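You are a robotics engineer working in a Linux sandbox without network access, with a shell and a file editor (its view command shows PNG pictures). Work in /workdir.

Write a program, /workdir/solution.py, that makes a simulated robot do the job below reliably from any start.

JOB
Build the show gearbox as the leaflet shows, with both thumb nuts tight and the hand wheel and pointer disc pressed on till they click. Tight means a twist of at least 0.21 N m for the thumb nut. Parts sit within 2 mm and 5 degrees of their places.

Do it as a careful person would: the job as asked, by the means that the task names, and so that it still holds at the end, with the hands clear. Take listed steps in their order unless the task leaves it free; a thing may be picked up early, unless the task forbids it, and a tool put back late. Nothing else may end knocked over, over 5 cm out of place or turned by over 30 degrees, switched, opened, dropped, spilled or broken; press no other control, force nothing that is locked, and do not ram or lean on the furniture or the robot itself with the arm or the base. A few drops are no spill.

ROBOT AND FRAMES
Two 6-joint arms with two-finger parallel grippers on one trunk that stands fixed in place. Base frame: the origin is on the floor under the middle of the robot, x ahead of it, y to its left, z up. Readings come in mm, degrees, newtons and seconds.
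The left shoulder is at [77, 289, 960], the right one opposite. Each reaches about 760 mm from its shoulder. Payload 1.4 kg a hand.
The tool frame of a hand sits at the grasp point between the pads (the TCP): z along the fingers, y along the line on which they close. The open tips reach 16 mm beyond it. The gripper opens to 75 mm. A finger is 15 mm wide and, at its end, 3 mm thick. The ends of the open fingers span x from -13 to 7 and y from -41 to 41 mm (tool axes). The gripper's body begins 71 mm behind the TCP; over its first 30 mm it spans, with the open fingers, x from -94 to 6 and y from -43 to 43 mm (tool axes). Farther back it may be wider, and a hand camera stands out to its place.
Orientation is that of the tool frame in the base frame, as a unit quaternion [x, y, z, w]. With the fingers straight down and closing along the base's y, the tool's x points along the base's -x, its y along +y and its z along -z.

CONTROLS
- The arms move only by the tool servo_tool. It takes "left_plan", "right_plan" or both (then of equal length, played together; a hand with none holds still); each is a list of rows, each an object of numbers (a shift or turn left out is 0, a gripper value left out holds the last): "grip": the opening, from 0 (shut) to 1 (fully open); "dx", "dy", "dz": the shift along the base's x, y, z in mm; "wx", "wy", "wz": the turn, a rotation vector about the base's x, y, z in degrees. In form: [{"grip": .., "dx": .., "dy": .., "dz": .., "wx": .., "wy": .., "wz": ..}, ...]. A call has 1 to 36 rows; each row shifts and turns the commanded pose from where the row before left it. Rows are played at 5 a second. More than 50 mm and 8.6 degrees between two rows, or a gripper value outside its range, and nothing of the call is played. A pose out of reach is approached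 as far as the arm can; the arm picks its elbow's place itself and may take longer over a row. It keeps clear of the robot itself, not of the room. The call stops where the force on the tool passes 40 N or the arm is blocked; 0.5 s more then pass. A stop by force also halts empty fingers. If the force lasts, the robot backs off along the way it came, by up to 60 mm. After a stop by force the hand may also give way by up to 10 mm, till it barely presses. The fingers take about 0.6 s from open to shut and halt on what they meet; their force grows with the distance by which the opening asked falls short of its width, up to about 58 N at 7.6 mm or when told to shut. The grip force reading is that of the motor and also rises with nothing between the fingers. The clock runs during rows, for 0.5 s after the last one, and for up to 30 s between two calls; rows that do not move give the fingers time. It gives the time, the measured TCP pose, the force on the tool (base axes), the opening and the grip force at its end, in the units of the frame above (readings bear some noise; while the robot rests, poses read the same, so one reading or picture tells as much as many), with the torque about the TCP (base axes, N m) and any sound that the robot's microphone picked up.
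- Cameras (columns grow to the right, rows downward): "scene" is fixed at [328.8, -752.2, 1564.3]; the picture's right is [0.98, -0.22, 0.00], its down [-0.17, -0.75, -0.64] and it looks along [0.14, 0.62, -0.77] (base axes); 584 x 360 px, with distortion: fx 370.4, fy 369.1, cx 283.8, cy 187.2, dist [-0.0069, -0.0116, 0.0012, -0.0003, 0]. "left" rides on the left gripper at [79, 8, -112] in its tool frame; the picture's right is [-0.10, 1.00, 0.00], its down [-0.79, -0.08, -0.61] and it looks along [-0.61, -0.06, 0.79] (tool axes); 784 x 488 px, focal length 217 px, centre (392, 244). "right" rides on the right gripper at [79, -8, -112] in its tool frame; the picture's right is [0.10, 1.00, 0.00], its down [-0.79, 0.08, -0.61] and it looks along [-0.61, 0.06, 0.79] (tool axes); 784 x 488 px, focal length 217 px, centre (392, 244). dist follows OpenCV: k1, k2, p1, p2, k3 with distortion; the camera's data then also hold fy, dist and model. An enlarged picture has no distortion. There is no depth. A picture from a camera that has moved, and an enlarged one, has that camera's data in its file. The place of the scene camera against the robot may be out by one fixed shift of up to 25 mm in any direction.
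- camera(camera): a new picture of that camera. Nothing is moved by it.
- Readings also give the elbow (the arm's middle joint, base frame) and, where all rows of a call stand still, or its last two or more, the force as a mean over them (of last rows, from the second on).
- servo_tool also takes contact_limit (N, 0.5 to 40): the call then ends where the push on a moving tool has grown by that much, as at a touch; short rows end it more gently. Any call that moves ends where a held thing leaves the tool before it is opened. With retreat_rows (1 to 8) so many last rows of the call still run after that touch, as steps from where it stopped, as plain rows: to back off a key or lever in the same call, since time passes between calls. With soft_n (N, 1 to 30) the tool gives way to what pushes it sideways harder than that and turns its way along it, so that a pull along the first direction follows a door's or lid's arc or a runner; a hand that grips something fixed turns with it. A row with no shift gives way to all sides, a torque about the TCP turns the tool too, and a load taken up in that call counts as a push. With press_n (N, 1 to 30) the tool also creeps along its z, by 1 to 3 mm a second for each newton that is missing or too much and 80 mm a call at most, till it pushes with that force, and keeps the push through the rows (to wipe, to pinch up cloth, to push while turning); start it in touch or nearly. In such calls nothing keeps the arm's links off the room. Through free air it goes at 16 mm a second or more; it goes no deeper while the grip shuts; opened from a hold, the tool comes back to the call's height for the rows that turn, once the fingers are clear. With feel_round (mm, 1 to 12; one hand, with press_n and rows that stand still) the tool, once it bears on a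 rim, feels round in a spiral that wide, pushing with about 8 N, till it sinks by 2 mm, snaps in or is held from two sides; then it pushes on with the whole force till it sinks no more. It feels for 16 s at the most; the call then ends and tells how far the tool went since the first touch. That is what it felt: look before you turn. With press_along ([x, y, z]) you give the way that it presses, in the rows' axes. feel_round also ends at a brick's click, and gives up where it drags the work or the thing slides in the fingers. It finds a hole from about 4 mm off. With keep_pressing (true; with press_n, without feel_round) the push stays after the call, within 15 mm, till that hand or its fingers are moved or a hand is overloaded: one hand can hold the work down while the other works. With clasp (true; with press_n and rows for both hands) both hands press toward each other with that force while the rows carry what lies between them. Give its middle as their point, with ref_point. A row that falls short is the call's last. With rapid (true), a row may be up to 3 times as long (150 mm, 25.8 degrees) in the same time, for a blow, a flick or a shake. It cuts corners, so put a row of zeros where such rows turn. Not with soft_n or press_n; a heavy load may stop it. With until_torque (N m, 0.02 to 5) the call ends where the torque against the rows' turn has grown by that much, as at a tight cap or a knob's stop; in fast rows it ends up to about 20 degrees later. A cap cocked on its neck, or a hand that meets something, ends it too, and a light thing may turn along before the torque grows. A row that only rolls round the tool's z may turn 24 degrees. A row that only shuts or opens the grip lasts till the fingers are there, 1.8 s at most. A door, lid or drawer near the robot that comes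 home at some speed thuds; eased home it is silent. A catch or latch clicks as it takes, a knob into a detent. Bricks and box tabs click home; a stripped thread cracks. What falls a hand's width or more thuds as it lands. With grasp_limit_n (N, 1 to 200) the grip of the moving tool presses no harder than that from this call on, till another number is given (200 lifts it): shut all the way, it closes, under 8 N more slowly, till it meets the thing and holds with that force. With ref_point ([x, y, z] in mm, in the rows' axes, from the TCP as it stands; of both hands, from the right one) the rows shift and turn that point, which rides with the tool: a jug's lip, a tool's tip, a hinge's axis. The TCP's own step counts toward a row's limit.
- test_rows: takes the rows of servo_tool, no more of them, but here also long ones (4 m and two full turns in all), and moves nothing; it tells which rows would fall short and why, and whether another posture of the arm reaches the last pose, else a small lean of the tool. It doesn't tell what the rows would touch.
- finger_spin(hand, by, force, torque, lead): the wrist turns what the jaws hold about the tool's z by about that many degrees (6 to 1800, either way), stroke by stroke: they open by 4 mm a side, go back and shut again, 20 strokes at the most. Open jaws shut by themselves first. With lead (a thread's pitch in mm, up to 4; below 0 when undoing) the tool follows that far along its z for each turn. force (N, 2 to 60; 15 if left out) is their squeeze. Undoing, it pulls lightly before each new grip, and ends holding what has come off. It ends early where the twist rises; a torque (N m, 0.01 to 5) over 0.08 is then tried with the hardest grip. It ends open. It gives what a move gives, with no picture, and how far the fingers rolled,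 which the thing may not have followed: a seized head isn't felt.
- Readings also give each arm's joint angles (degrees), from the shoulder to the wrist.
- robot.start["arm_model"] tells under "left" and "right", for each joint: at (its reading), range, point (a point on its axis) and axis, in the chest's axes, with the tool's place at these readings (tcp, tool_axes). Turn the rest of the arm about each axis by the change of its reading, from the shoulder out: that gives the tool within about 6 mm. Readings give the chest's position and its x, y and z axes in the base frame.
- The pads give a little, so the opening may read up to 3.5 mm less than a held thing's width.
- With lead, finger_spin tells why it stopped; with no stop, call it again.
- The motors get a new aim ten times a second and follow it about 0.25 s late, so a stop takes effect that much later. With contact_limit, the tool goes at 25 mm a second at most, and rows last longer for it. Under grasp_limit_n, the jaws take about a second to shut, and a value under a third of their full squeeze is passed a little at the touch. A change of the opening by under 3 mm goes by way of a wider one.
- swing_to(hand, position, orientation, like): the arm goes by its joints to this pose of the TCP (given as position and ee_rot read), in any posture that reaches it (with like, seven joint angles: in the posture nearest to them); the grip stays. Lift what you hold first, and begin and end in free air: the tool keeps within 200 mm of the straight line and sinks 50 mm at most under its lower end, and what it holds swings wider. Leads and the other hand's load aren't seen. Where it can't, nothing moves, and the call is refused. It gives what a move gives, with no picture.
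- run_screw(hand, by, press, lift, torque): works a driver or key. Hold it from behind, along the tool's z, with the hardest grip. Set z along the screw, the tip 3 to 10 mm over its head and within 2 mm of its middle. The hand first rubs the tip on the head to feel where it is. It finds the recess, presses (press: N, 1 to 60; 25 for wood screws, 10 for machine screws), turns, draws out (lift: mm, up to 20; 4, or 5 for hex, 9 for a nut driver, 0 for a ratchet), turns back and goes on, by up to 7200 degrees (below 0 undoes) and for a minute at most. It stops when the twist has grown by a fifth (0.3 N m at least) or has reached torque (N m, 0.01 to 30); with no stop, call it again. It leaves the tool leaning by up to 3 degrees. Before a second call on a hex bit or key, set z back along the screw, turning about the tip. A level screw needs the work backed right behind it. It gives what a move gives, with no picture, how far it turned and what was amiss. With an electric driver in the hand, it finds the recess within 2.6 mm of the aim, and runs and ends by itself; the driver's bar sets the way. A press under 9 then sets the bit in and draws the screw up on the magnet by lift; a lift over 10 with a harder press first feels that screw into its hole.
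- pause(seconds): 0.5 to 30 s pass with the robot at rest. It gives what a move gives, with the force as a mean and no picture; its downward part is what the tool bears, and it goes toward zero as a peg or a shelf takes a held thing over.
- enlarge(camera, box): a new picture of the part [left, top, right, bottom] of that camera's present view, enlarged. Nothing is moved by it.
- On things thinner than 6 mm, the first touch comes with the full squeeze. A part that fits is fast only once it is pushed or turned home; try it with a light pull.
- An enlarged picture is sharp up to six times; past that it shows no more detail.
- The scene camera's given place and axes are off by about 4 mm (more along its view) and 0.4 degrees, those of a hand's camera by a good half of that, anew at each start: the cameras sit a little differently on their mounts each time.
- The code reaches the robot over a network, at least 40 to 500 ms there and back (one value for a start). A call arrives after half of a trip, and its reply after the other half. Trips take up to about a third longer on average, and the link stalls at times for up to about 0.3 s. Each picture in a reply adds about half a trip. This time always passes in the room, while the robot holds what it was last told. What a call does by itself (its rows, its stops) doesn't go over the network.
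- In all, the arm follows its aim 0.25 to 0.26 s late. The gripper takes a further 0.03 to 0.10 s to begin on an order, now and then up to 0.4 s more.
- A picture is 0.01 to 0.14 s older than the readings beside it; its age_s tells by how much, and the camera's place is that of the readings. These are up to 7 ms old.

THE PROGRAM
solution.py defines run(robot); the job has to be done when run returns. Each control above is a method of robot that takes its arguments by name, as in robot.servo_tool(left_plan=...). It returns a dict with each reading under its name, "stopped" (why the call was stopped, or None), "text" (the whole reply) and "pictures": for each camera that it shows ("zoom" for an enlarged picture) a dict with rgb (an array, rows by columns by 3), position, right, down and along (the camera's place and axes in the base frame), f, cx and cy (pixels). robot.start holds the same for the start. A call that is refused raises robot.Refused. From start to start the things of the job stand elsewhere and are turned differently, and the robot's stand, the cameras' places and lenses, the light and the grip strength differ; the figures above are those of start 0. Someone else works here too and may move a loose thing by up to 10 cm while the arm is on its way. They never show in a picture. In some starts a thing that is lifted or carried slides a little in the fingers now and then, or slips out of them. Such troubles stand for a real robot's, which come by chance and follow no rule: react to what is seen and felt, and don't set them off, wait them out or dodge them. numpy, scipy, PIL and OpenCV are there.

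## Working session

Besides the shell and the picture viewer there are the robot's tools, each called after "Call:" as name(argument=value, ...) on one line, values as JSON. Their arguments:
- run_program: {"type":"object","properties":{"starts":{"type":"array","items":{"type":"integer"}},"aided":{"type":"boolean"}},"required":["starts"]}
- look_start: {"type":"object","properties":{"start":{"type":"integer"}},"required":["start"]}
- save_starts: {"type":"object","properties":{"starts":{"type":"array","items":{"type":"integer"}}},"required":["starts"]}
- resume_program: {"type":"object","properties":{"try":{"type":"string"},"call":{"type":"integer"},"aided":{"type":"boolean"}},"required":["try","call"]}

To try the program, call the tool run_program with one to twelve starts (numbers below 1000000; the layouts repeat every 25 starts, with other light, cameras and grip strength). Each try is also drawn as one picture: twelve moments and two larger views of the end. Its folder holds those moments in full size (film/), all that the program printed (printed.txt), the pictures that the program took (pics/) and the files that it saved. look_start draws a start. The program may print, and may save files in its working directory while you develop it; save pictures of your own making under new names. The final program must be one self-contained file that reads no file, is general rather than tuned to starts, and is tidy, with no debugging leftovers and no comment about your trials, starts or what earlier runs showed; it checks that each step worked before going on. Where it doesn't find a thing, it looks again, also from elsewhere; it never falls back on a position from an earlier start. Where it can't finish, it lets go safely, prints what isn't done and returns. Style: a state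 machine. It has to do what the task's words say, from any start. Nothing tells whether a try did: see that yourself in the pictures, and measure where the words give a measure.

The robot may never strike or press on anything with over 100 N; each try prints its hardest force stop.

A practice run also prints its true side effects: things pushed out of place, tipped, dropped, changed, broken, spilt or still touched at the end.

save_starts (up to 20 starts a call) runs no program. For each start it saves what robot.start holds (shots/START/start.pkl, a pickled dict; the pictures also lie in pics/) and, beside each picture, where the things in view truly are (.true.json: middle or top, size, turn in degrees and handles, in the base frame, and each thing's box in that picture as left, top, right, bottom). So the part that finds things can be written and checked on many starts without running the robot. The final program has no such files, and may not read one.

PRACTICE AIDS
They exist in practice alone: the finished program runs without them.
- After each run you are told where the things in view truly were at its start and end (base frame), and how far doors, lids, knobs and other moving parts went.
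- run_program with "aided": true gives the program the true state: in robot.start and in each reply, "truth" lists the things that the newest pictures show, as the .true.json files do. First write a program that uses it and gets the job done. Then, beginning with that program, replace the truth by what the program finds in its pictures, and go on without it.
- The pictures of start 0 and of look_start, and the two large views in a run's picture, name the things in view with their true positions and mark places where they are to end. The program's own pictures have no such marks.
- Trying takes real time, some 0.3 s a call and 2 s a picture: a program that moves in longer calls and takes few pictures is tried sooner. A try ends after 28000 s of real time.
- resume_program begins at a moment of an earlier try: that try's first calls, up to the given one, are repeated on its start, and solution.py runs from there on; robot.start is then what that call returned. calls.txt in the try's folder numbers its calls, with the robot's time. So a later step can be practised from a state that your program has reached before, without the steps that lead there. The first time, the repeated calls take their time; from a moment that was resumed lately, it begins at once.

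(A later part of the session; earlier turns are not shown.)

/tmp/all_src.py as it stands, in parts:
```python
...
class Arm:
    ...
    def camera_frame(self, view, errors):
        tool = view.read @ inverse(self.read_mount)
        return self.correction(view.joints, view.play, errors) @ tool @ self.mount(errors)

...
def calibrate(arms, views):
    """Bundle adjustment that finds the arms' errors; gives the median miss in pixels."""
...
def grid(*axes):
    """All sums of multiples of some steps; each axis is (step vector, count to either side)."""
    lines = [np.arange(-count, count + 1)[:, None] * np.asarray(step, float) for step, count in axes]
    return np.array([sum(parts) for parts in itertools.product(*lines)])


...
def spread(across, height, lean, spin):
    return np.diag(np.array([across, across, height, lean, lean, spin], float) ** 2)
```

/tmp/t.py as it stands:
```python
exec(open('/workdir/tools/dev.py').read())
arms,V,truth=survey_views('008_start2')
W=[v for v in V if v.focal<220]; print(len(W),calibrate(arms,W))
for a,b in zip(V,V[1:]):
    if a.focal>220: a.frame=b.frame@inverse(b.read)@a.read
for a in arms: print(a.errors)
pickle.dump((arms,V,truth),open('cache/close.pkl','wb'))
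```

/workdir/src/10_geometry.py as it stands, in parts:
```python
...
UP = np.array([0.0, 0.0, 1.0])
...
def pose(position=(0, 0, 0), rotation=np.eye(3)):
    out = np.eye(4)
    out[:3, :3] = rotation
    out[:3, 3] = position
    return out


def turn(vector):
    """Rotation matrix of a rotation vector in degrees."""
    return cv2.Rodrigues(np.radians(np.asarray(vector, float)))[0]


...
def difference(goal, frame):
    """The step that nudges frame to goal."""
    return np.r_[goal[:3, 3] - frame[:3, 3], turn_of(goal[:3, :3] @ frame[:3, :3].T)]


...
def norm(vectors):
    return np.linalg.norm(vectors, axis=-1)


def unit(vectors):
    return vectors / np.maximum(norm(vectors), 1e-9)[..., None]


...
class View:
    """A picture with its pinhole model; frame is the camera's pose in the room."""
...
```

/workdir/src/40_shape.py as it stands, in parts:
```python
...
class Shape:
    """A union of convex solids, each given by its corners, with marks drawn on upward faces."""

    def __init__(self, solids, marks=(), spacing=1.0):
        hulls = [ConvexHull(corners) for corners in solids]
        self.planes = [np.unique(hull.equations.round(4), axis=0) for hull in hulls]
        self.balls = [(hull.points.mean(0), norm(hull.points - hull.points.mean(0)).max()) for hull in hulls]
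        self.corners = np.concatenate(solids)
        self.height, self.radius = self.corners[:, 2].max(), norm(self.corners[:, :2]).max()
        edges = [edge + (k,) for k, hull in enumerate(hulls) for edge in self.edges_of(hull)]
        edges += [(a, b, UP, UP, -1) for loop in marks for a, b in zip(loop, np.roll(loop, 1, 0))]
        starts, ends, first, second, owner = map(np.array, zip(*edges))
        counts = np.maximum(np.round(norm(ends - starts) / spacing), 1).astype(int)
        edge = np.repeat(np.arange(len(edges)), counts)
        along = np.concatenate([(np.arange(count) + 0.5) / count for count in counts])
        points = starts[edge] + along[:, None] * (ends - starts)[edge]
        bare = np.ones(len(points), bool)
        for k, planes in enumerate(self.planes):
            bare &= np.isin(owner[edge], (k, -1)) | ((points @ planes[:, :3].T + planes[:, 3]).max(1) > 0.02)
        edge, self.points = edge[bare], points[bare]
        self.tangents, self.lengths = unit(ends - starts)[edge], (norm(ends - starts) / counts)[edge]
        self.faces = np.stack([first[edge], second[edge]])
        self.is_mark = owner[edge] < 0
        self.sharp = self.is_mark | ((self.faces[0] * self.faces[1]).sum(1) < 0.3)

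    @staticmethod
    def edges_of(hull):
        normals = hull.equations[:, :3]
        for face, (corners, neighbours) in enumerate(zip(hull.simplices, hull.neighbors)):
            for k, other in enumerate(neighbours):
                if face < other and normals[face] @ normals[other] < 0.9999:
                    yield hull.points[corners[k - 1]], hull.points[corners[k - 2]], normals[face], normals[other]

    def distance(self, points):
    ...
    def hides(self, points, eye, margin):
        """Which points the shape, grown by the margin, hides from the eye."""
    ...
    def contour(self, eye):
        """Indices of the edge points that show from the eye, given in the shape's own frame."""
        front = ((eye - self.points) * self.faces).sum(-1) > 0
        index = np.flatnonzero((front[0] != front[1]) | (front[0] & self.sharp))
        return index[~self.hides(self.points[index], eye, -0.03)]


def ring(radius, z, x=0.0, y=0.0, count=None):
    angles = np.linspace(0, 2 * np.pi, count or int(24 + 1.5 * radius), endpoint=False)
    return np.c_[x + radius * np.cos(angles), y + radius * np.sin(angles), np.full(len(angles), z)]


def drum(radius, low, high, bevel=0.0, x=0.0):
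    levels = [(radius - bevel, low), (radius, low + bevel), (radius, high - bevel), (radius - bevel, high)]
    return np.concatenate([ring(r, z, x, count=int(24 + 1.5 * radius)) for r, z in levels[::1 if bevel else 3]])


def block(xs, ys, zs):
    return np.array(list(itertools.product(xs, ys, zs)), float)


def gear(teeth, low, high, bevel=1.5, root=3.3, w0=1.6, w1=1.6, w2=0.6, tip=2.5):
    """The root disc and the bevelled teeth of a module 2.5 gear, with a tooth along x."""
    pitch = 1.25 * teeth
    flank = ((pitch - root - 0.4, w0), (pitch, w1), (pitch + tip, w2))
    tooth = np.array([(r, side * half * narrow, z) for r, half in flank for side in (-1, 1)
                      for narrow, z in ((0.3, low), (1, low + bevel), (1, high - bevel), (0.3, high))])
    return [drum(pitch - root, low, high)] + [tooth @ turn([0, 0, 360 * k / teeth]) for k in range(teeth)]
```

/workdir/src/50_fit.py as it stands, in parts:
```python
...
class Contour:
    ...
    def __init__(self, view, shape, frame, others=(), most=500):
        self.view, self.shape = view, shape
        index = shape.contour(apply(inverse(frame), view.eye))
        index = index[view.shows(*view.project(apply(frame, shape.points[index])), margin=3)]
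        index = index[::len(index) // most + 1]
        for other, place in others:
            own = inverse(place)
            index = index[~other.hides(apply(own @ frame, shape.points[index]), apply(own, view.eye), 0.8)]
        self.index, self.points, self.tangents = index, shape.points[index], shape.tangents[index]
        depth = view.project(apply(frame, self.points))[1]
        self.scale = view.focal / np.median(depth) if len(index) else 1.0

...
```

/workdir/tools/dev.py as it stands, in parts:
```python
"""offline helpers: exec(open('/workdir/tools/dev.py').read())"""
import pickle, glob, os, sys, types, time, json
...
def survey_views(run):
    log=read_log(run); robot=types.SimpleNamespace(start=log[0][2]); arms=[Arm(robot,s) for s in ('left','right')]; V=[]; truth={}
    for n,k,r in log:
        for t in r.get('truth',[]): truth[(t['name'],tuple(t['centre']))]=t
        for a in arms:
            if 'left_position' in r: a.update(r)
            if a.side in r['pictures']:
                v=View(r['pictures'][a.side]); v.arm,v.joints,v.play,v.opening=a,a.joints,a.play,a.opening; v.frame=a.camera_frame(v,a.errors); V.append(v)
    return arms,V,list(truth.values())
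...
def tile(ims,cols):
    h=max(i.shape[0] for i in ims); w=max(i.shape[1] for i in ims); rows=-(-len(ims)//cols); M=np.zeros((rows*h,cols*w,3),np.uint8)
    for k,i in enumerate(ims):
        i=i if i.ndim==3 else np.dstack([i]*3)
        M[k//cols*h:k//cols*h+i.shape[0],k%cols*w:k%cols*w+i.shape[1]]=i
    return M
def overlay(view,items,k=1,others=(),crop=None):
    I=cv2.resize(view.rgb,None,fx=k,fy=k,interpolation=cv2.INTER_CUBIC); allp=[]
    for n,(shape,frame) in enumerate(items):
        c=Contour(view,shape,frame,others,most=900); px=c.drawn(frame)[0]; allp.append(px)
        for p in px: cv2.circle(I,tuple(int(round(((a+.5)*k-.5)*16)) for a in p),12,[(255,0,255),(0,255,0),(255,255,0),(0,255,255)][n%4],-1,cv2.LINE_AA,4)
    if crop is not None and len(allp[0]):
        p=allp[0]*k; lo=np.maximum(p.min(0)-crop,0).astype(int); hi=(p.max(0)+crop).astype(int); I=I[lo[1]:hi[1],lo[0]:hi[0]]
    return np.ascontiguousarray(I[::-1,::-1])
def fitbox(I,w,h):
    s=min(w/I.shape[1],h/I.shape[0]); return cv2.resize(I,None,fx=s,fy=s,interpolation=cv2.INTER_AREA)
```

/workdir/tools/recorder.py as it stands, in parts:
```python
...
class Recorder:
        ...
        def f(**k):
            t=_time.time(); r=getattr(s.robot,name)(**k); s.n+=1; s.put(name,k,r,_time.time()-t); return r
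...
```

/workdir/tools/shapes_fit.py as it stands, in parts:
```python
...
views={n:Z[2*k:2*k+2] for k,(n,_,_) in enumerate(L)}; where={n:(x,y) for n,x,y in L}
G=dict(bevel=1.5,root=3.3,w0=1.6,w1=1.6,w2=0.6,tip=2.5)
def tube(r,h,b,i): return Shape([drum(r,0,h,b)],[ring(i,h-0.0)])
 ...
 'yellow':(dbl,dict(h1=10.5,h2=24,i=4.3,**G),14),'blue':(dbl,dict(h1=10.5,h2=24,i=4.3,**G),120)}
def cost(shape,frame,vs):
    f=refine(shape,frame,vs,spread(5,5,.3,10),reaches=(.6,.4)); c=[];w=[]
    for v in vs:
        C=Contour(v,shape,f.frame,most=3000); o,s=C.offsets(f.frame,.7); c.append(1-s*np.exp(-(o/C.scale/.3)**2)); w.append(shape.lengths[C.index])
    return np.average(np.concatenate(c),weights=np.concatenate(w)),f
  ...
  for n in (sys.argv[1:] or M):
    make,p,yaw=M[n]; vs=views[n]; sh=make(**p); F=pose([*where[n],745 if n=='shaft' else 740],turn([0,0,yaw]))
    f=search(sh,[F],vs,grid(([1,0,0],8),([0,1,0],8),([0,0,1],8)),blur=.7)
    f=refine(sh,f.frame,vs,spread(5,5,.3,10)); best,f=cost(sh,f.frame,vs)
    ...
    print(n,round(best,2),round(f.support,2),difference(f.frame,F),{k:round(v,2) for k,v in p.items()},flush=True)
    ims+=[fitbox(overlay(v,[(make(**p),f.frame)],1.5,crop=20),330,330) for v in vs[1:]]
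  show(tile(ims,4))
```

View /workdir/view/a.png

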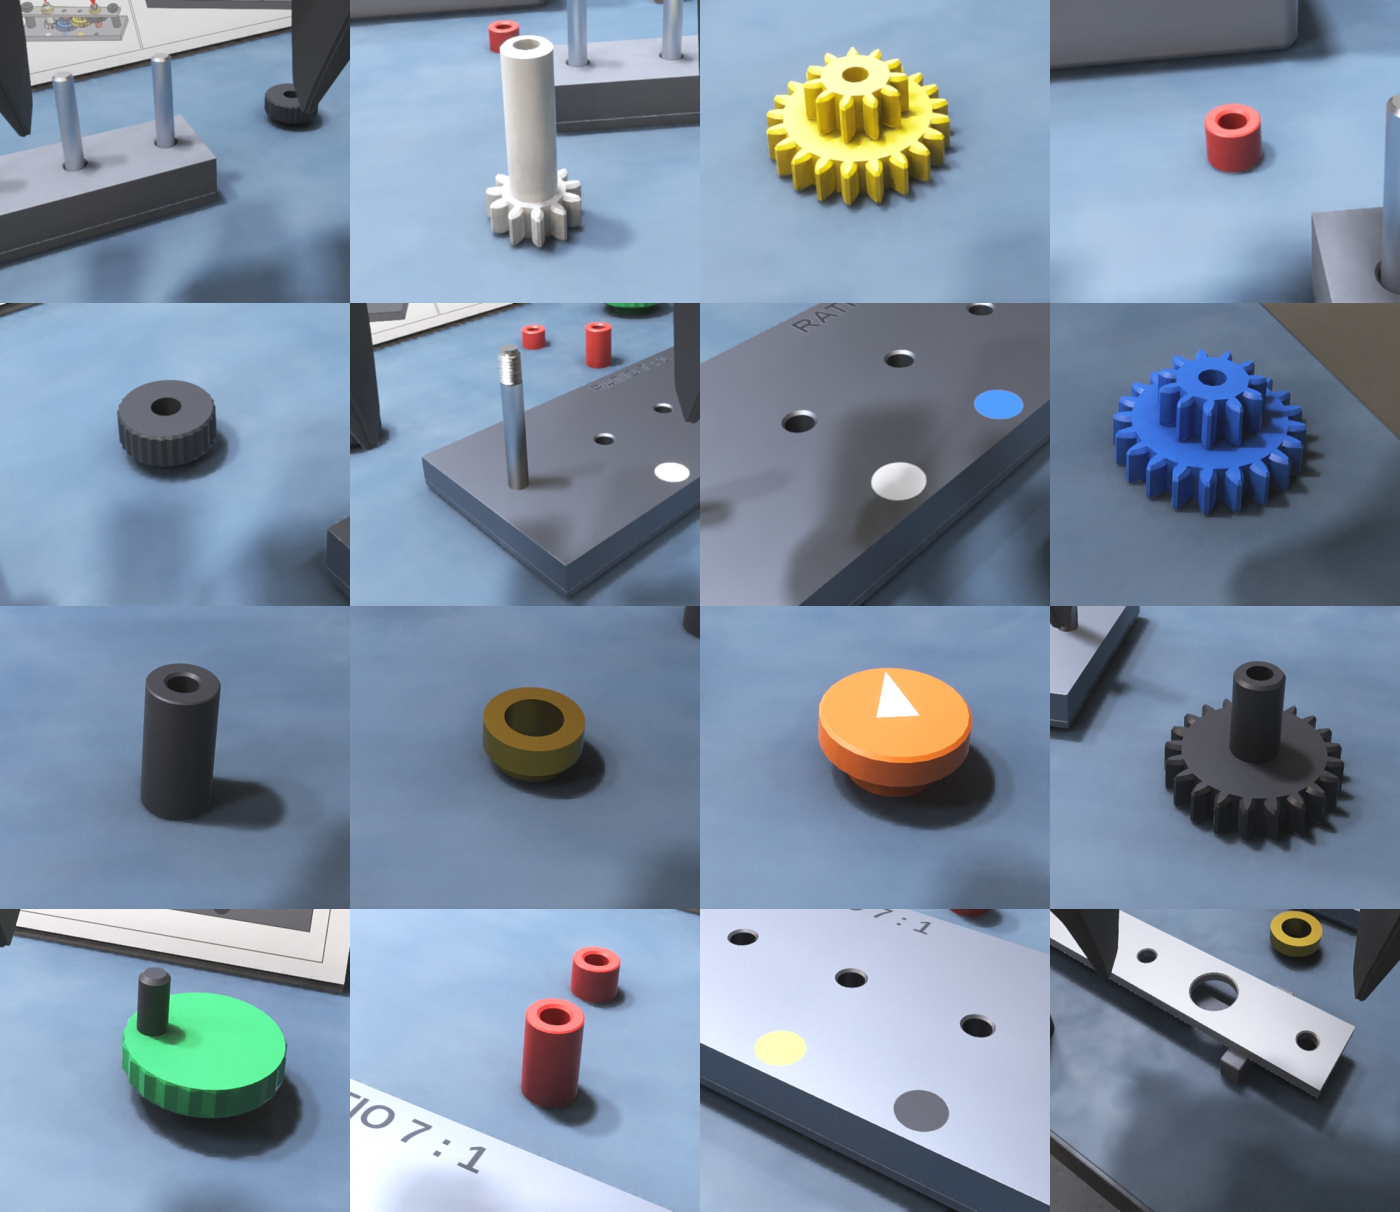

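```bash
cd /workdir; python3 - <<'EOF'
s=open('tools/dev.py').read()
s=s.replace("""if a.side in r['pictures']:
                v=View(r['pictures'][a.side])""","""if a.side in r['pictures'] or (n=='enlarge' and k['camera']==a.side):
                v=View(r['pictures'].get(a.side) or r['pictures']['zoom'])""")
open('tools/dev.py','w').write(s)
EOF
cat >> /tmp/t.py <<'EOF'
R=np.array([difference(v.frame,v.arm.camera_frame(v,v.arm.errors)) for v in W]); print(R.std(0)); print([(k,R[k]) for k in np.argsort(-norm(R*[1,1,1,4,4,4]))[:5]])
arms2,V2,_=survey_views('008_start2'); W2=[v for v in V2 if v.focal<220]; calibrate(arms2,W2[:26])
for a in arms2: print(a.errors)
D=np.array([difference(v.frame,w.arm.camera_frame(w,w.arm.errors)) for v,w in zip(W,W2)]); print(D[:26].mean(0),D[:26].std(0)); print(D[26:])
EOF
python3 /tmp/t.py; time python3 tools/shapes_fit.py
```

```text
58 0.2336013754260682
[ 0.62 -0.11 -0.05 -3.86 -0.48  4.91  0.04 -0.03  0.04  0.44 -3.36  1.82 -1.45  0.2   0.24 -0.    0.18 -0.17  0.03]
[-0.41 -0.01  0.46 -2.39  0.38  1.53  0.05  0.01  0.4   0.7  -0.76 -3.3   4.05 -0.06 -0.29 -0.    0.01 -0.26 -0.55]
[0.15 0.26 0.09 0.04 0.02 0.06]
[(np.int64(11), array([-0.6 , -1.14,  0.  , -0.03,  0.02, -0.27])), (np.int64(28), array([-0.4 ,  0.38,  0.18, -0.14, -0.  ,  0.1 ])), (np.int64(32), array([ 0.08, -0.62, -0.05, -0.06,  0.01, -0.07])), (np.int64(43), array([ 0.04,  0.52, -0.04,  0.04,  0.01,  0.1 ])), (np.int64(37), array([ 0.14,  0.4 ,  0.09, -0.02, -0.  ,  0.1 ]))]
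[ 0.44 -0.37 -0.3  -3.54 -0.45  4.73  0.04 -0.02  0.08  0.36 -2.5   1.86 -4.4   0.27  0.23 -0.    0.17 -0.13 -0.15]
[-0.12  0.14  0.55 -2.84  0.44  1.37  0.04  0.05  0.4   0.63  2.08 -2.48  4.82 -0.02 -0.25 -0.   -0.04 -0.23 -0.34]
[-1.77 -1.35  1.23 -0.06 -0.02 -0.22] [1.23 0.52 0.21 0.04 0.05 0.06]
[[-1.05 -1.58  0.79 -0.14 -0.01 -0.14]
 [-1.55 -1.23  1.32 -0.07 -0.03 -0.18]
 [-0.95 -1.24  0.97 -0.24 -0.01 -0.09]
 [-1.32 -1.12  1.46 -0.09  0.   -0.16]
 [-1.17 -1.64  1.04 -0.1   0.03 -0.27]
 [-1.48 -0.94  1.57 -0.1   0.06 -0.2 ]
 [-0.52 -2.65  0.77 -0.16 -0.06 -0.28]
 [-0.87 -2.07  0.83 -0.11 -0.01 -0.24]
 [-1.67 -2.24  0.95 -0.18 -0.   -0.24]
 [-1.5  -1.59  1.32 -0.08 -0.07 -0.21]
 [-1.63 -1.55  1.1  -0.12 -0.02 -0.17]
 [-1.65 -0.75  1.4  -0.12  0.01 -0.1 ]
 [-1.52 -1.4   0.96 -0.11 -0.   -0.13]
 [-1.86 -1.15  1.3  -0.1  -0.01 -0.2 ]
 [-3.68 -1.77  1.74  0.02 -0.06 -0.23]
 [-2.82 -1.75  0.85 -0.1   0.03 -0.26]
 [-3.37 -2.13  1.58 -0.05 -0.02 -0.22]
 [-2.73 -1.57  1.18 -0.03 -0.02 -0.14]
 [-3.24 -2.11  1.66 -0.02 -0.04 -0.24]
 [-2.51 -1.75  0.84 -0.09 -0.   -0.28]
 [-3.09 -2.65  1.56 -0.08 -0.04 -0.24]
 [-2.45 -2.27  1.11 -0.09 -0.01 -0.26]
 [-2.71 -1.87  1.47  0.02 -0.04 -0.25]
 [-2.34 -1.18  0.71 -0.03 -0.04 -0.19]
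 [-2.61 -2.8   1.42 -0.09 -0.03 -0.22]
 [-2.2  -2.42  1.16 -0.15 -0.03 -0.25]
 [-2.31 -2.62  1.39 -0.03 -0.03 -0.25]
 [-1.87 -2.15  1.12 -0.06 -0.04 -0.3 ]
 [-2.44 -2.5   1.49 -0.03 -0.03 -0.28]
 [-2.04 -1.67  0.82 -0.1  -0.04 -0.27]
 [-2.33 -1.66  1.18 -0.15 -0.07 -0.27]
 [-2.49 -0.99  0.72 -0.07  0.02 -0.19]]
shaft 0.27 0.79 [ 9.7  -7.03  0.09 -0.78 -0.17 14.11] {'r': 3.92, 'b': 2.1}
short 0.33 0.72 [ 8.92 -7.93 -3.21 -0.24 -0.39 -0.79] {'r': 7.8, 'h': 12.8, 'b': 0.56, 'i': 4.8}
long 0.15 0.93 [  8.74  -7.31  -3.7   -0.34   0.39 -54.88] {'r': 8.02, 'h': 25.48, 'b': 0.6, 'i': 5.0}
pillar 0.17 0.92 [ 5.7  -7.94 -2.81 -0.19  0.43  6.68] {'r': 10.0, 'h': 38.58, 'b': 0.6, 'i': 5.18}
nut 0.47 0.54 [10.3  -7.92 -4.07 -0.52  0.38  9.75] {'r': 13.82, 'h': 14.58, 'l': 3.8, 'i': 3.9}
bush 0.24 0.84 [ 6.52 -7.88 -1.96  0.26  0.46 -0.43] {'r': 14.0, 'h': 13.7, 'l': 5.58, 'i': 8.22, 'r2': 10.5, 'b': 0.8}
pointer 0.1 0.96 [ 6.89 -8.04 -3.74 -0.01  0.53  0.19] {'r': 21, 'h': 19.76, 'l': 10.3, 'b': 1, 'r2': 12.08}
wheel 0.17 0.88 [ 8.27 -7.95 -5.12 -0.02  0.64 -1.48] {'r': 25.3, 'h': 21.2, 'l': 11, 'x': 17.2, 'r2': 5, 'b': 0.58}
pinion 0.55 0.49 [ 7.36 -6.    0.74 -0.19 -0.01 -0.3 ] {'h1': 10.58, 'r': 7.8, 'b': 1.5, 'i': 4.3, 'bevel': 1.58, 'root': 3.3, 'w0': 1.68, 'w1': 2.0, 'w2': 0.3, 'tip': 2.0}
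output 0.36 0.72 [ 6.72 -6.71 -1.22 -0.03  0.48 -0.69] {'h1': 11.58, 'r': 8, 'b': 1.08, 'i': 4.18, 'bevel': 1.1, 'root': 3.18, 'w0': 2.68, 'w1': 1.8, 'w2': 0.5, 'tip': 2.14}
yellow 0.26 0.83 [11.13 -5.65 -2.38 -0.16  0.54 -0.21] {'h1': 11.0, 'h2': 24, 'i': 4.1, 'bevel': 1.5, 'root': 3.1, 'w0': 3.48, 'w1': 0.3, 'w2': 0.68, 'tip': 2.22}
blue 0.29 0.78 [ 4.68 -7.42 -0.74 -0.15  0.6  -0.92] {'h1': 11.0, 'h2': 24.0, 'i': 4.1, 'bevel': 1.4, 'root': 3.1, 'w0': 3.4, 'w1': 1.8, 'w2': 0.72, 'tip': 2.2}
real	0m18.600s
user	0m34.296s
sys	0m0.356s
```

```bash
cd /workdir; python3 - <<'EOF'
s=open('tools/shapes_fit.py').read()
s=s.replace("F=pose([*where[n],745 if n=='shaft' else 740],turn([0,0,yaw]))","F=pose(np.array([*where[n],745 if n=='shaft' else 740])+[9+where[n][1]*.008,-7.5,-2.5],turn([-.1,.45,0])@turn([0,0,yaw]))")
s=s.replace("grid(([1,0,0],8),([0,1,0],8),([0,0,1],8)),blur=.7","grid(([.5,0,0],8),([0,.5,0],8),([0,0,.5],8)),blur=.5")
s=s.replace("G=dict(bevel=1.5,root=3.3,w0=1.6,w1=1.6,w2=0.6,tip=2.5)","G=dict(bevel=1.5,root=3.1,w0=2,w1=1.7,w2=0.7,tip=2.2)").replace('h1=10.5','h1=11').replace('i=4.3','i=4.15').replace('spread(5,5,.3,10)','spread(5,5,.02,1)')
open('tools/shapes_fit.py','w').write(s)
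EOF
python3 tools/shapes_fit.py
```

```text
shaft 0.18 0.85 [ 1.62 -0.27 -1.67 -0.01  0.01  0.97] {'r': 4, 'b': 1.8}
short 0.17 0.9 [ 0.33 -0.82 -2.76 -0.   -0.   -0.13] {'r': 8.0, 'h': 12.9, 'b': 0.6, 'i': 4.92}
long 0.14 0.93 [ 0.64  0.2  -0.72 -0.01  0.01  2.76] {'r': 8.0, 'h': 24.8, 'b': 0.18, 'i': 5.08}
pillar 0.17 0.92 [ 0.17 -0.39 -0.2  -0.01 -0.   -0.7 ] {'r': 10.0, 'h': 38.44, 'b': 0.52, 'i': 5.18}
nut 0.33 0.73 [ 1.18 -0.32 -0.66 -0.    0.01  0.01] {'r': 13.22, 'h': 14.18, 'l': 3.92, 'i': 4.35}
bush 0.24 0.78 [ 0.42 -0.43  0.58  0.01  0.    1.07] {'r': 14, 'h': 13.7, 'l': 5.58, 'i': 8.22, 'r2': 10.5, 'b': 0.64}
pointer 0.11 0.96 [ 0.42 -0.56 -1.9  -0.01 -0.   -0.24] {'r': 21, 'h': 20.42, 'l': 11, 'b': 1, 'r2': 11.42}
wheel 0.19 0.87 [ 0.96 -0.48 -2.56 -0.    0.05 -3.27] {'r': 25.28, 'h': 21.14, 'l': 11, 'x': 17.34, 'r2': 5.08, 'b': 1.34}
pinion 0.31 0.78 [ 0.56  0.78  0.39 -0.06 -0.01 -0.56] {'h1': 9.94, 'r': 8, 'b': 1, 'i': 4.15, 'bevel': 0.66, 'root': 3.18, 'w0': 2.12, 'w1': 1.98, 'w2': 0.7, 'tip': 2.2}
output 0.35 0.72 [-0.04  0.76  1.29  0.    0.01 -0.65] {'h1': 11.54, 'r': 8.08, 'b': 1.22, 'i': 4.15, 'bevel': 1.28, 'root': 3.18, 'w0': 2.92, 'w1': 1.7, 'w2': 0.7, 'tip': 2.12}
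yellow 0.24 0.84 [ 0.56  1.86  0.   -0.02  0.02 -0.19] {'h1': 11.08, 'h2': 24.08, 'i': 4.15, 'bevel': 0.7, 'root': 3.1, 'w0': 2.7, 'w1': 1.78, 'w2': 0.7, 'tip': 2.2}
blue 0.27 0.79 [-0.27  0.09  1.71 -0.01  0.01 -0.9 ] {'h1': 11, 'h2': 24.08, 'i': 4.15, 'bevel': 0.7, 'root': 3.1, 'w0': 2.5, 'w1': 1.78, 'w2': 0.7, 'tip': 2.2}
```

View /workdir/view/a.png

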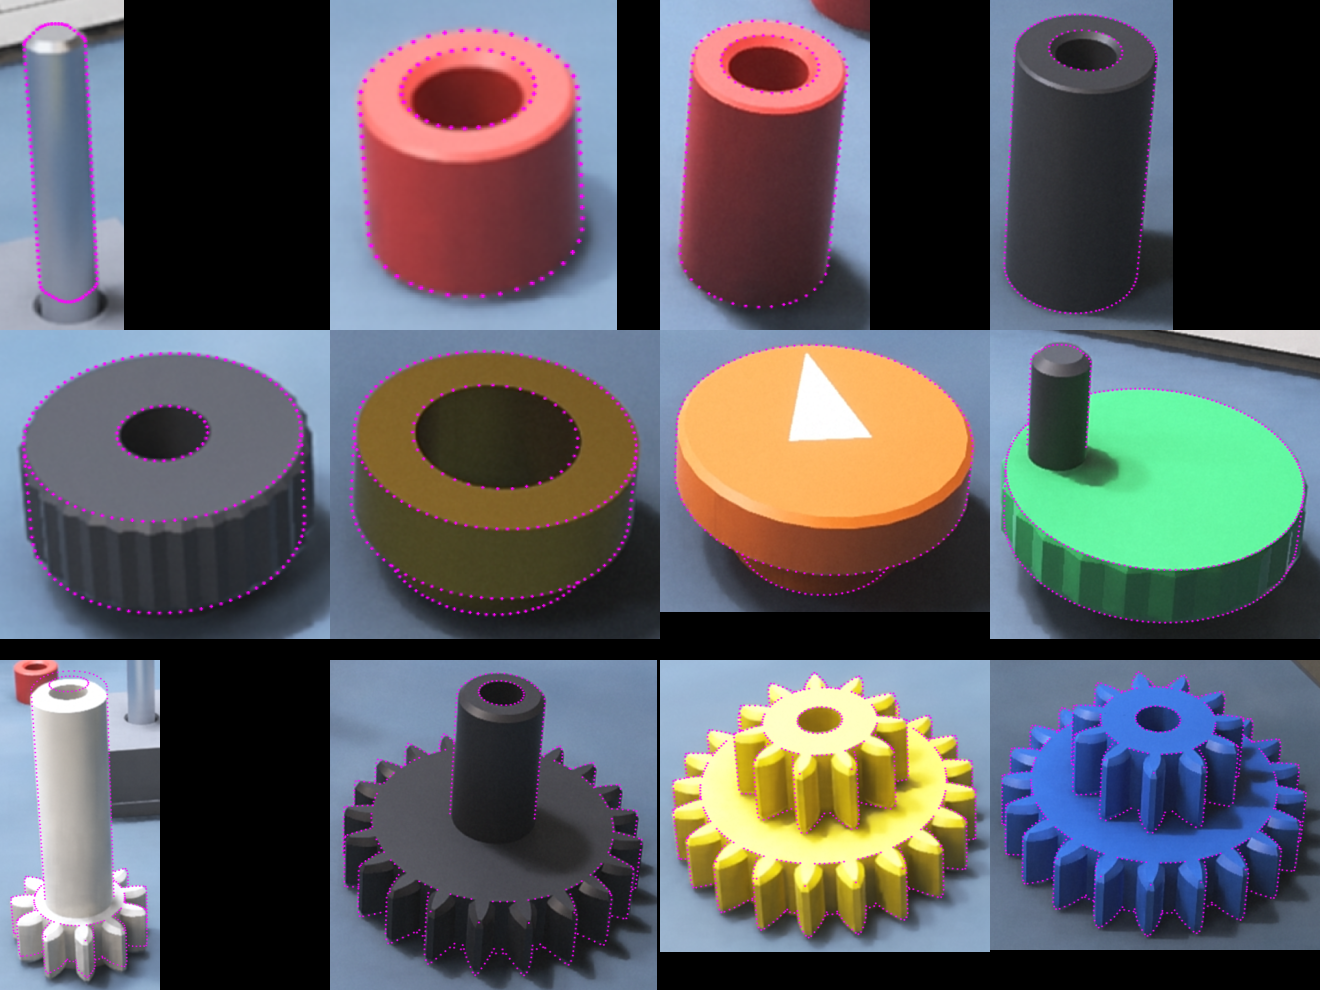

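```bash
cd /workdir; python3 - <<'EOF'
s=open('src/40_shape.py').read()
s=s.replace('''    """A union of convex solids, each given by its corners, with marks drawn on upward faces."""

    def __init__(self, solids, marks=(), spacing=1.0):''','''    """A union of convex solids, each given by its corners.

    Its upward faces may bear marks (loops of points) and bores (x, radius, z, bevel).
    """

    def __init__(self, solids, bores=(), marks=(), spacing=1.0):''')
s=s.replace('''        edges += [(a, b, UP, UP, -1) for loop in marks for a, b in zip(loop, np.roll(loop, 1, 0))]
        starts, ends, first, second, owner = map(np.array, zip(*edges))''','''        edges += [edge + (-1,) for bore in bores for edge in self.rims_of(*bore)]
        edges += [(a, b, UP, UP, True, -1) for loop in marks for a, b in zip(loop, np.roll(loop, 1, 0))]
        starts, ends, first, second, sharp, owner = map(np.array, zip(*edges))''')
s=s.replace('''        self.tangents, self.lengths = unit(ends - starts)[edge], (norm(ends - starts) / counts)[edge]
        self.faces = np.stack([first[edge], second[edge]])
        self.is_mark = owner[edge] < 0
        self.sharp = self.is_mark | ((self.faces[0] * self.faces[1]).sum(1) < 0.3)
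''','''        self.tangents, self.lengths = unit(ends - starts)[edge], (norm(ends - starts) / counts)[edge]
        self.faces, self.sharp = np.stack([first[edge], second[edge]]), sharp[edge]
''')
s=s.replace('''                if face < other and normals[face] @ normals[other] < 0.9999:
                    yield hull.points[corners[k - 1]], hull.points[corners[k - 2]], normals[face], normals[other]
''','''                bend = normals[face] @ normals[other]
                if face < other and bend < 0.9999:
                    yield *hull.points[corners[[k - 1, k - 2]]], normals[face], normals[other], bend < 0.3

    @staticmethod
    def rims_of(x, radius, z, bevel):
        inner, outer = ring(radius, z - bevel, x, count=32), ring(radius + bevel, z, x, count=32)
        for k in range(32):
            wall = unit([x, 0, z - bevel] - (inner[k] + inner[k - 1]) / 2)
            slope = unit(wall + UP) if bevel else UP
            yield inner[k], inner[k - 1], slope, wall, True
            if bevel:
                yield outer[k], outer[k - 1], UP, slope, False
''')
s=s.replace('''        return index[~self.hides(self.points[index], eye, -0.03)]''','''        return index[~self.hides(self.points[index] + self.sunk[index, None] * UP, eye, -0.03)]''')
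s=s.replace('''        self.faces, self.sharp = np.stack([first[edge], second[edge]]), sharp[edge]
''','''        self.faces, self.sharp, self.sunk = np.stack([first[edge], second[edge]]), sharp[edge], owner[edge] < 0
''')
s=s.replace("def gear(teeth, low, high, bevel=1.5, root=3.3, w0=1.6, w1=1.6, w2=0.6, tip=2.5):","def gear(teeth, low, high, bevel=0.9, root=3.1, w0=2.2, w1=1.78, w2=0.7, tip=2.2):")
open('src/40_shape.py','w').write(s)
s=open('src/50_fit.py').read()
s=s.replace('''        index = index[::len(index) // most + 1]
''','''        length = np.cumsum(shape.lengths[index])
        index = index[np.diff(length // max(0.6, length.max(initial=0) / most), prepend=-1) > 0]
''')
open('src/50_fit.py','w').write(s)
s=open('tools/shapes_fit.py').read()
a=s.index("G=dict"); b=s.index("def cost")
s=s[:a]+'''
def tube(r,h,b,i,c): return Shape([drum(r,0,h,b)],[(0,i,h,c)])
def dbl(h1,h2,i): return Shape(gear(21,0,h1)+gear(11,h1,h2),[(0,i,h2,0)])
def knurl(r,k,l,h): return np.concatenate([ring(a,z,count=48) for a,z in ((r,l),(r+k,l+.5),(r+k,h-.5),(r,h))])
def base(t,sx,sr,sh,sb,i,c,dy,dr,y0): return Shape([block((-125,125),(y0,y0+90),(0,t))]+[drum(sr,1,sh,sb,x) for x in (-sx,sx)],[(x,i,t,c) for x in (-60,-20,20,60)],[ring(dr,t,x,-dy) for x in (-60,-20,20,60)],2)
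def bridge(sx,i1,c1,i2,c2,i3,c3): return Shape([block((-122,122),(-18,18),(12,18))],[(s*x,i,18,c) for s in (1,-1) for x,i,c in ((sx,i1,c1),(60,i2,c2),(20,i3,c3))],spacing=2)
views['base']=views['stud']+views['hole']+views['hole2']+W[36:40]+W[54:56]+W[44:52]; where['base']=(455,-90); views['bridge']+=W[18:24]+W[56:58]
M={'shaft':(lambda r,b:Shape([drum(r,18,58,b)]),dict(r=4,b=1),0),
 'short':(tube,dict(r=8,h=12.5,b=.5,i=4.4,c=.8),0),'long':(tube,dict(r=8,h=25,b=.5,i=4.4,c=.8),0),'pillar':(tube,dict(r=10,h=38,b=.5,i=4.4,c=.8),0),
 'nut':(lambda r,k,h,l,i:Shape([knurl(r,k,l,h),drum(7,0,l)],[(0,i,h,0)],[ring(r,h)]),dict(r=13.2,k=.6,h=14.5,l=4,i=4.3),0),
 'bush':(lambda r,h,l,i,r2,b:Shape([drum(r,l,h),drum(r2,0,l+2,b)],[(0,i,h,0)]),dict(r=14,h=13.5,l=5.5,i=8.3,r2=11,b=.8),0),
 'pointer':(lambda r,h,l,b,r2,a1,a2,a3:Shape([drum(r,l,h,b),drum(r2,0,l)],[],[np.array([[a1,0,h],[-a2,a3,h],[-a2,-a3,h]])]),dict(r=21,h=19,l=10,b=1,r2=12,a1=18,a2=2,a3=6),-78),
 'wheel':(lambda r,k,h,l,x,r2,b:Shape([knurl(r,k,l,h),drum(12,0,l),drum(r2,h-3,40,b,x)],[],[ring(r,h)]),dict(r=25.2,k=.5,h=20,l=10,x=17,r2=5,b=1),94),
 'pinion':(lambda h1,r,b,i,h:Shape(gear(11,0,h1)+[drum(r,1,h,b)],[(0,i,h,0)]),dict(h1=11,r=8,b=1,i=4.15,h=64),-53),
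 'output':(lambda h1,r,b,i,h:Shape(gear(21,0,h1)+[drum(r,1,h,b)],[(0,i,h,0)]),dict(h1=11,r=8,b=1,i=4.15,h=39),-143),
 'yellow':(dbl,dict(h1=11,h2=24,i=4.15),14),'blue':(dbl,dict(h1=11,h2=24,i=4.15),120),
 'base':(lambda **k:base(y0=k.pop('y')-50,**k),dict(t=14,sx=107,sr=4,sh=73,sb=1,i=4.2,c=.8,dy=33,dr=6.5,y=5),-90),
 'bridge':(bridge,dict(sx=107,i1=4.5,c1=.6,i2=11,c2=.6,i3=4.5,c3=.6),-90)}
'''+s[b:]
s=s.replace("[9+where[n][1]*.008,-7.5,-2.5],turn([-.1,.45,0])@turn([0,0,yaw])","[9.5+where[n][1]*.009,-7.5-(where[n][0]-500)*.008,-2.9-(where[n][0]-500)*.014-where[n][1]*.002],turn([-.15,.8,-.5])@turn([0,0,yaw])").replace("spread(5,5,.02,1)","spread(5,5,.2,2)")
s=s.replace("ims+=[fitbox(overlay(v,[(make(**p),f.frame)],1.5,crop=20),330,330) for v in vs[1:]]","ims+=[fitbox(overlay(v,[(make(**p),f.frame)],1.5,crop=20),520,400) for v in (vs[1:2] if n not in ('base','bridge') else vs[:6:2]+vs[1:2] if n=='base' else vs[:2])]").replace("tile(ims,4)","tile(ims[-6:],3)")
open('tools/shapes_fit.py','w').write(s)
EOF
python3 tools/shapes_fit.py
```

```text
shaft 0.16 0.88 [ 0.12  0.33 -1.09 -0.06 -0.02 -2.78] {'r': 4, 'b': 0.3}
short 0.12 0.94 [-0.6   0.16 -0.02 -0.1   0.19 -0.27] {'r': 8, 'h': 12.9, 'b': 0.5, 'i': 3.8, 'c': 1.3}
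long 0.09 0.95 [ 0.17  0.48 -0.37 -0.15  0.16  3.2 ] {'r': 8, 'h': 25.38, 'b': 0.5, 'i': 4.0, 'c': 1.3}
pillar 0.14 0.94 [-0.01 -0.18 -0.07 -0.02 -0.07  1.73] {'r': 10, 'h': 38.2, 'b': 0.5, 'i': 4.32, 'c': 0.88}
nut 0.26 0.8 [ 0.5   0.02  0.77 -0.41  0.03 -0.76] {'r': 13.2, 'k': 0.52, 'h': 14.08, 'l': 4, 'i': 4.3}
bush 0.25 0.82 [ 0.26 -0.74 -0.27  0.14 -0.17  1.51] {'r': 14, 'h': 13.62, 'l': 5.5, 'i': 8.3, 'r2': 10.5, 'b': 0.8}
pointer 0.28 0.75 [ 0.17  0.02 -0.23  0.14  0.01 -0.51] {'r': 21, 'h': 19.5, 'l': 10, 'b': 0.92, 'r2': 12.42, 'a1': 19.0, 'a2': 2, 'a3': 4.2}
wheel 0.16 0.9 [ 0.73  0.3  -0.32  0.09 -0.26  1.19] {'r': 25.28, 'k': 0.34, 'h': 20.16, 'l': 10, 'x': 17, 'r2': 5, 'b': 0.88}
pinion 0.26 0.83 [ 0.04  0.54 -1.23 -0.01  0.06  0.  ] {'h1': 12.2, 'r': 8, 'b': 0.58, 'i': 4.15, 'h': 64}
output 0.38 0.72 [-0.2  -0.07 -0.41  0.17 -0.26 -0.05] {'h1': 11.7, 'r': 8, 'b': 1, 'i': 4.15, 'h': 39}
yellow 0.27 0.82 [-0.17  0.91 -0.69 -0.03 -0.23  0.28] {'h1': 11, 'h2': 24, 'i': 4.15}
blue 0.28 0.81 [-0.3  -0.61 -0.29 -0.06 -0.32 -0.44] {'h1': 11.36, 'h2': 24.28, 'i': 4.07}
base 0.58 0.69 [ 0.37  0.27  1.35  0.01 -0.39  0.03] {'t': 13.96, 'sx': 108.0, 'sr': 3.88, 'sh': 71.5, 'sb': 0.72, 'i': 3.7, 'c': 1.3, 'dy': 35.66, 'dr': 6.2, 'y': 4.92}
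bridge 0.64 0.76 [ 0.4   0.62 -1.12 -0.   -2.07 -0.04] {'sx': 107.8, 'i1': 4.42, 'c1': 0.1, 'i2': 11, 'c2': 1.1, 'i3': 4.5, 'c3': 1.1}
```

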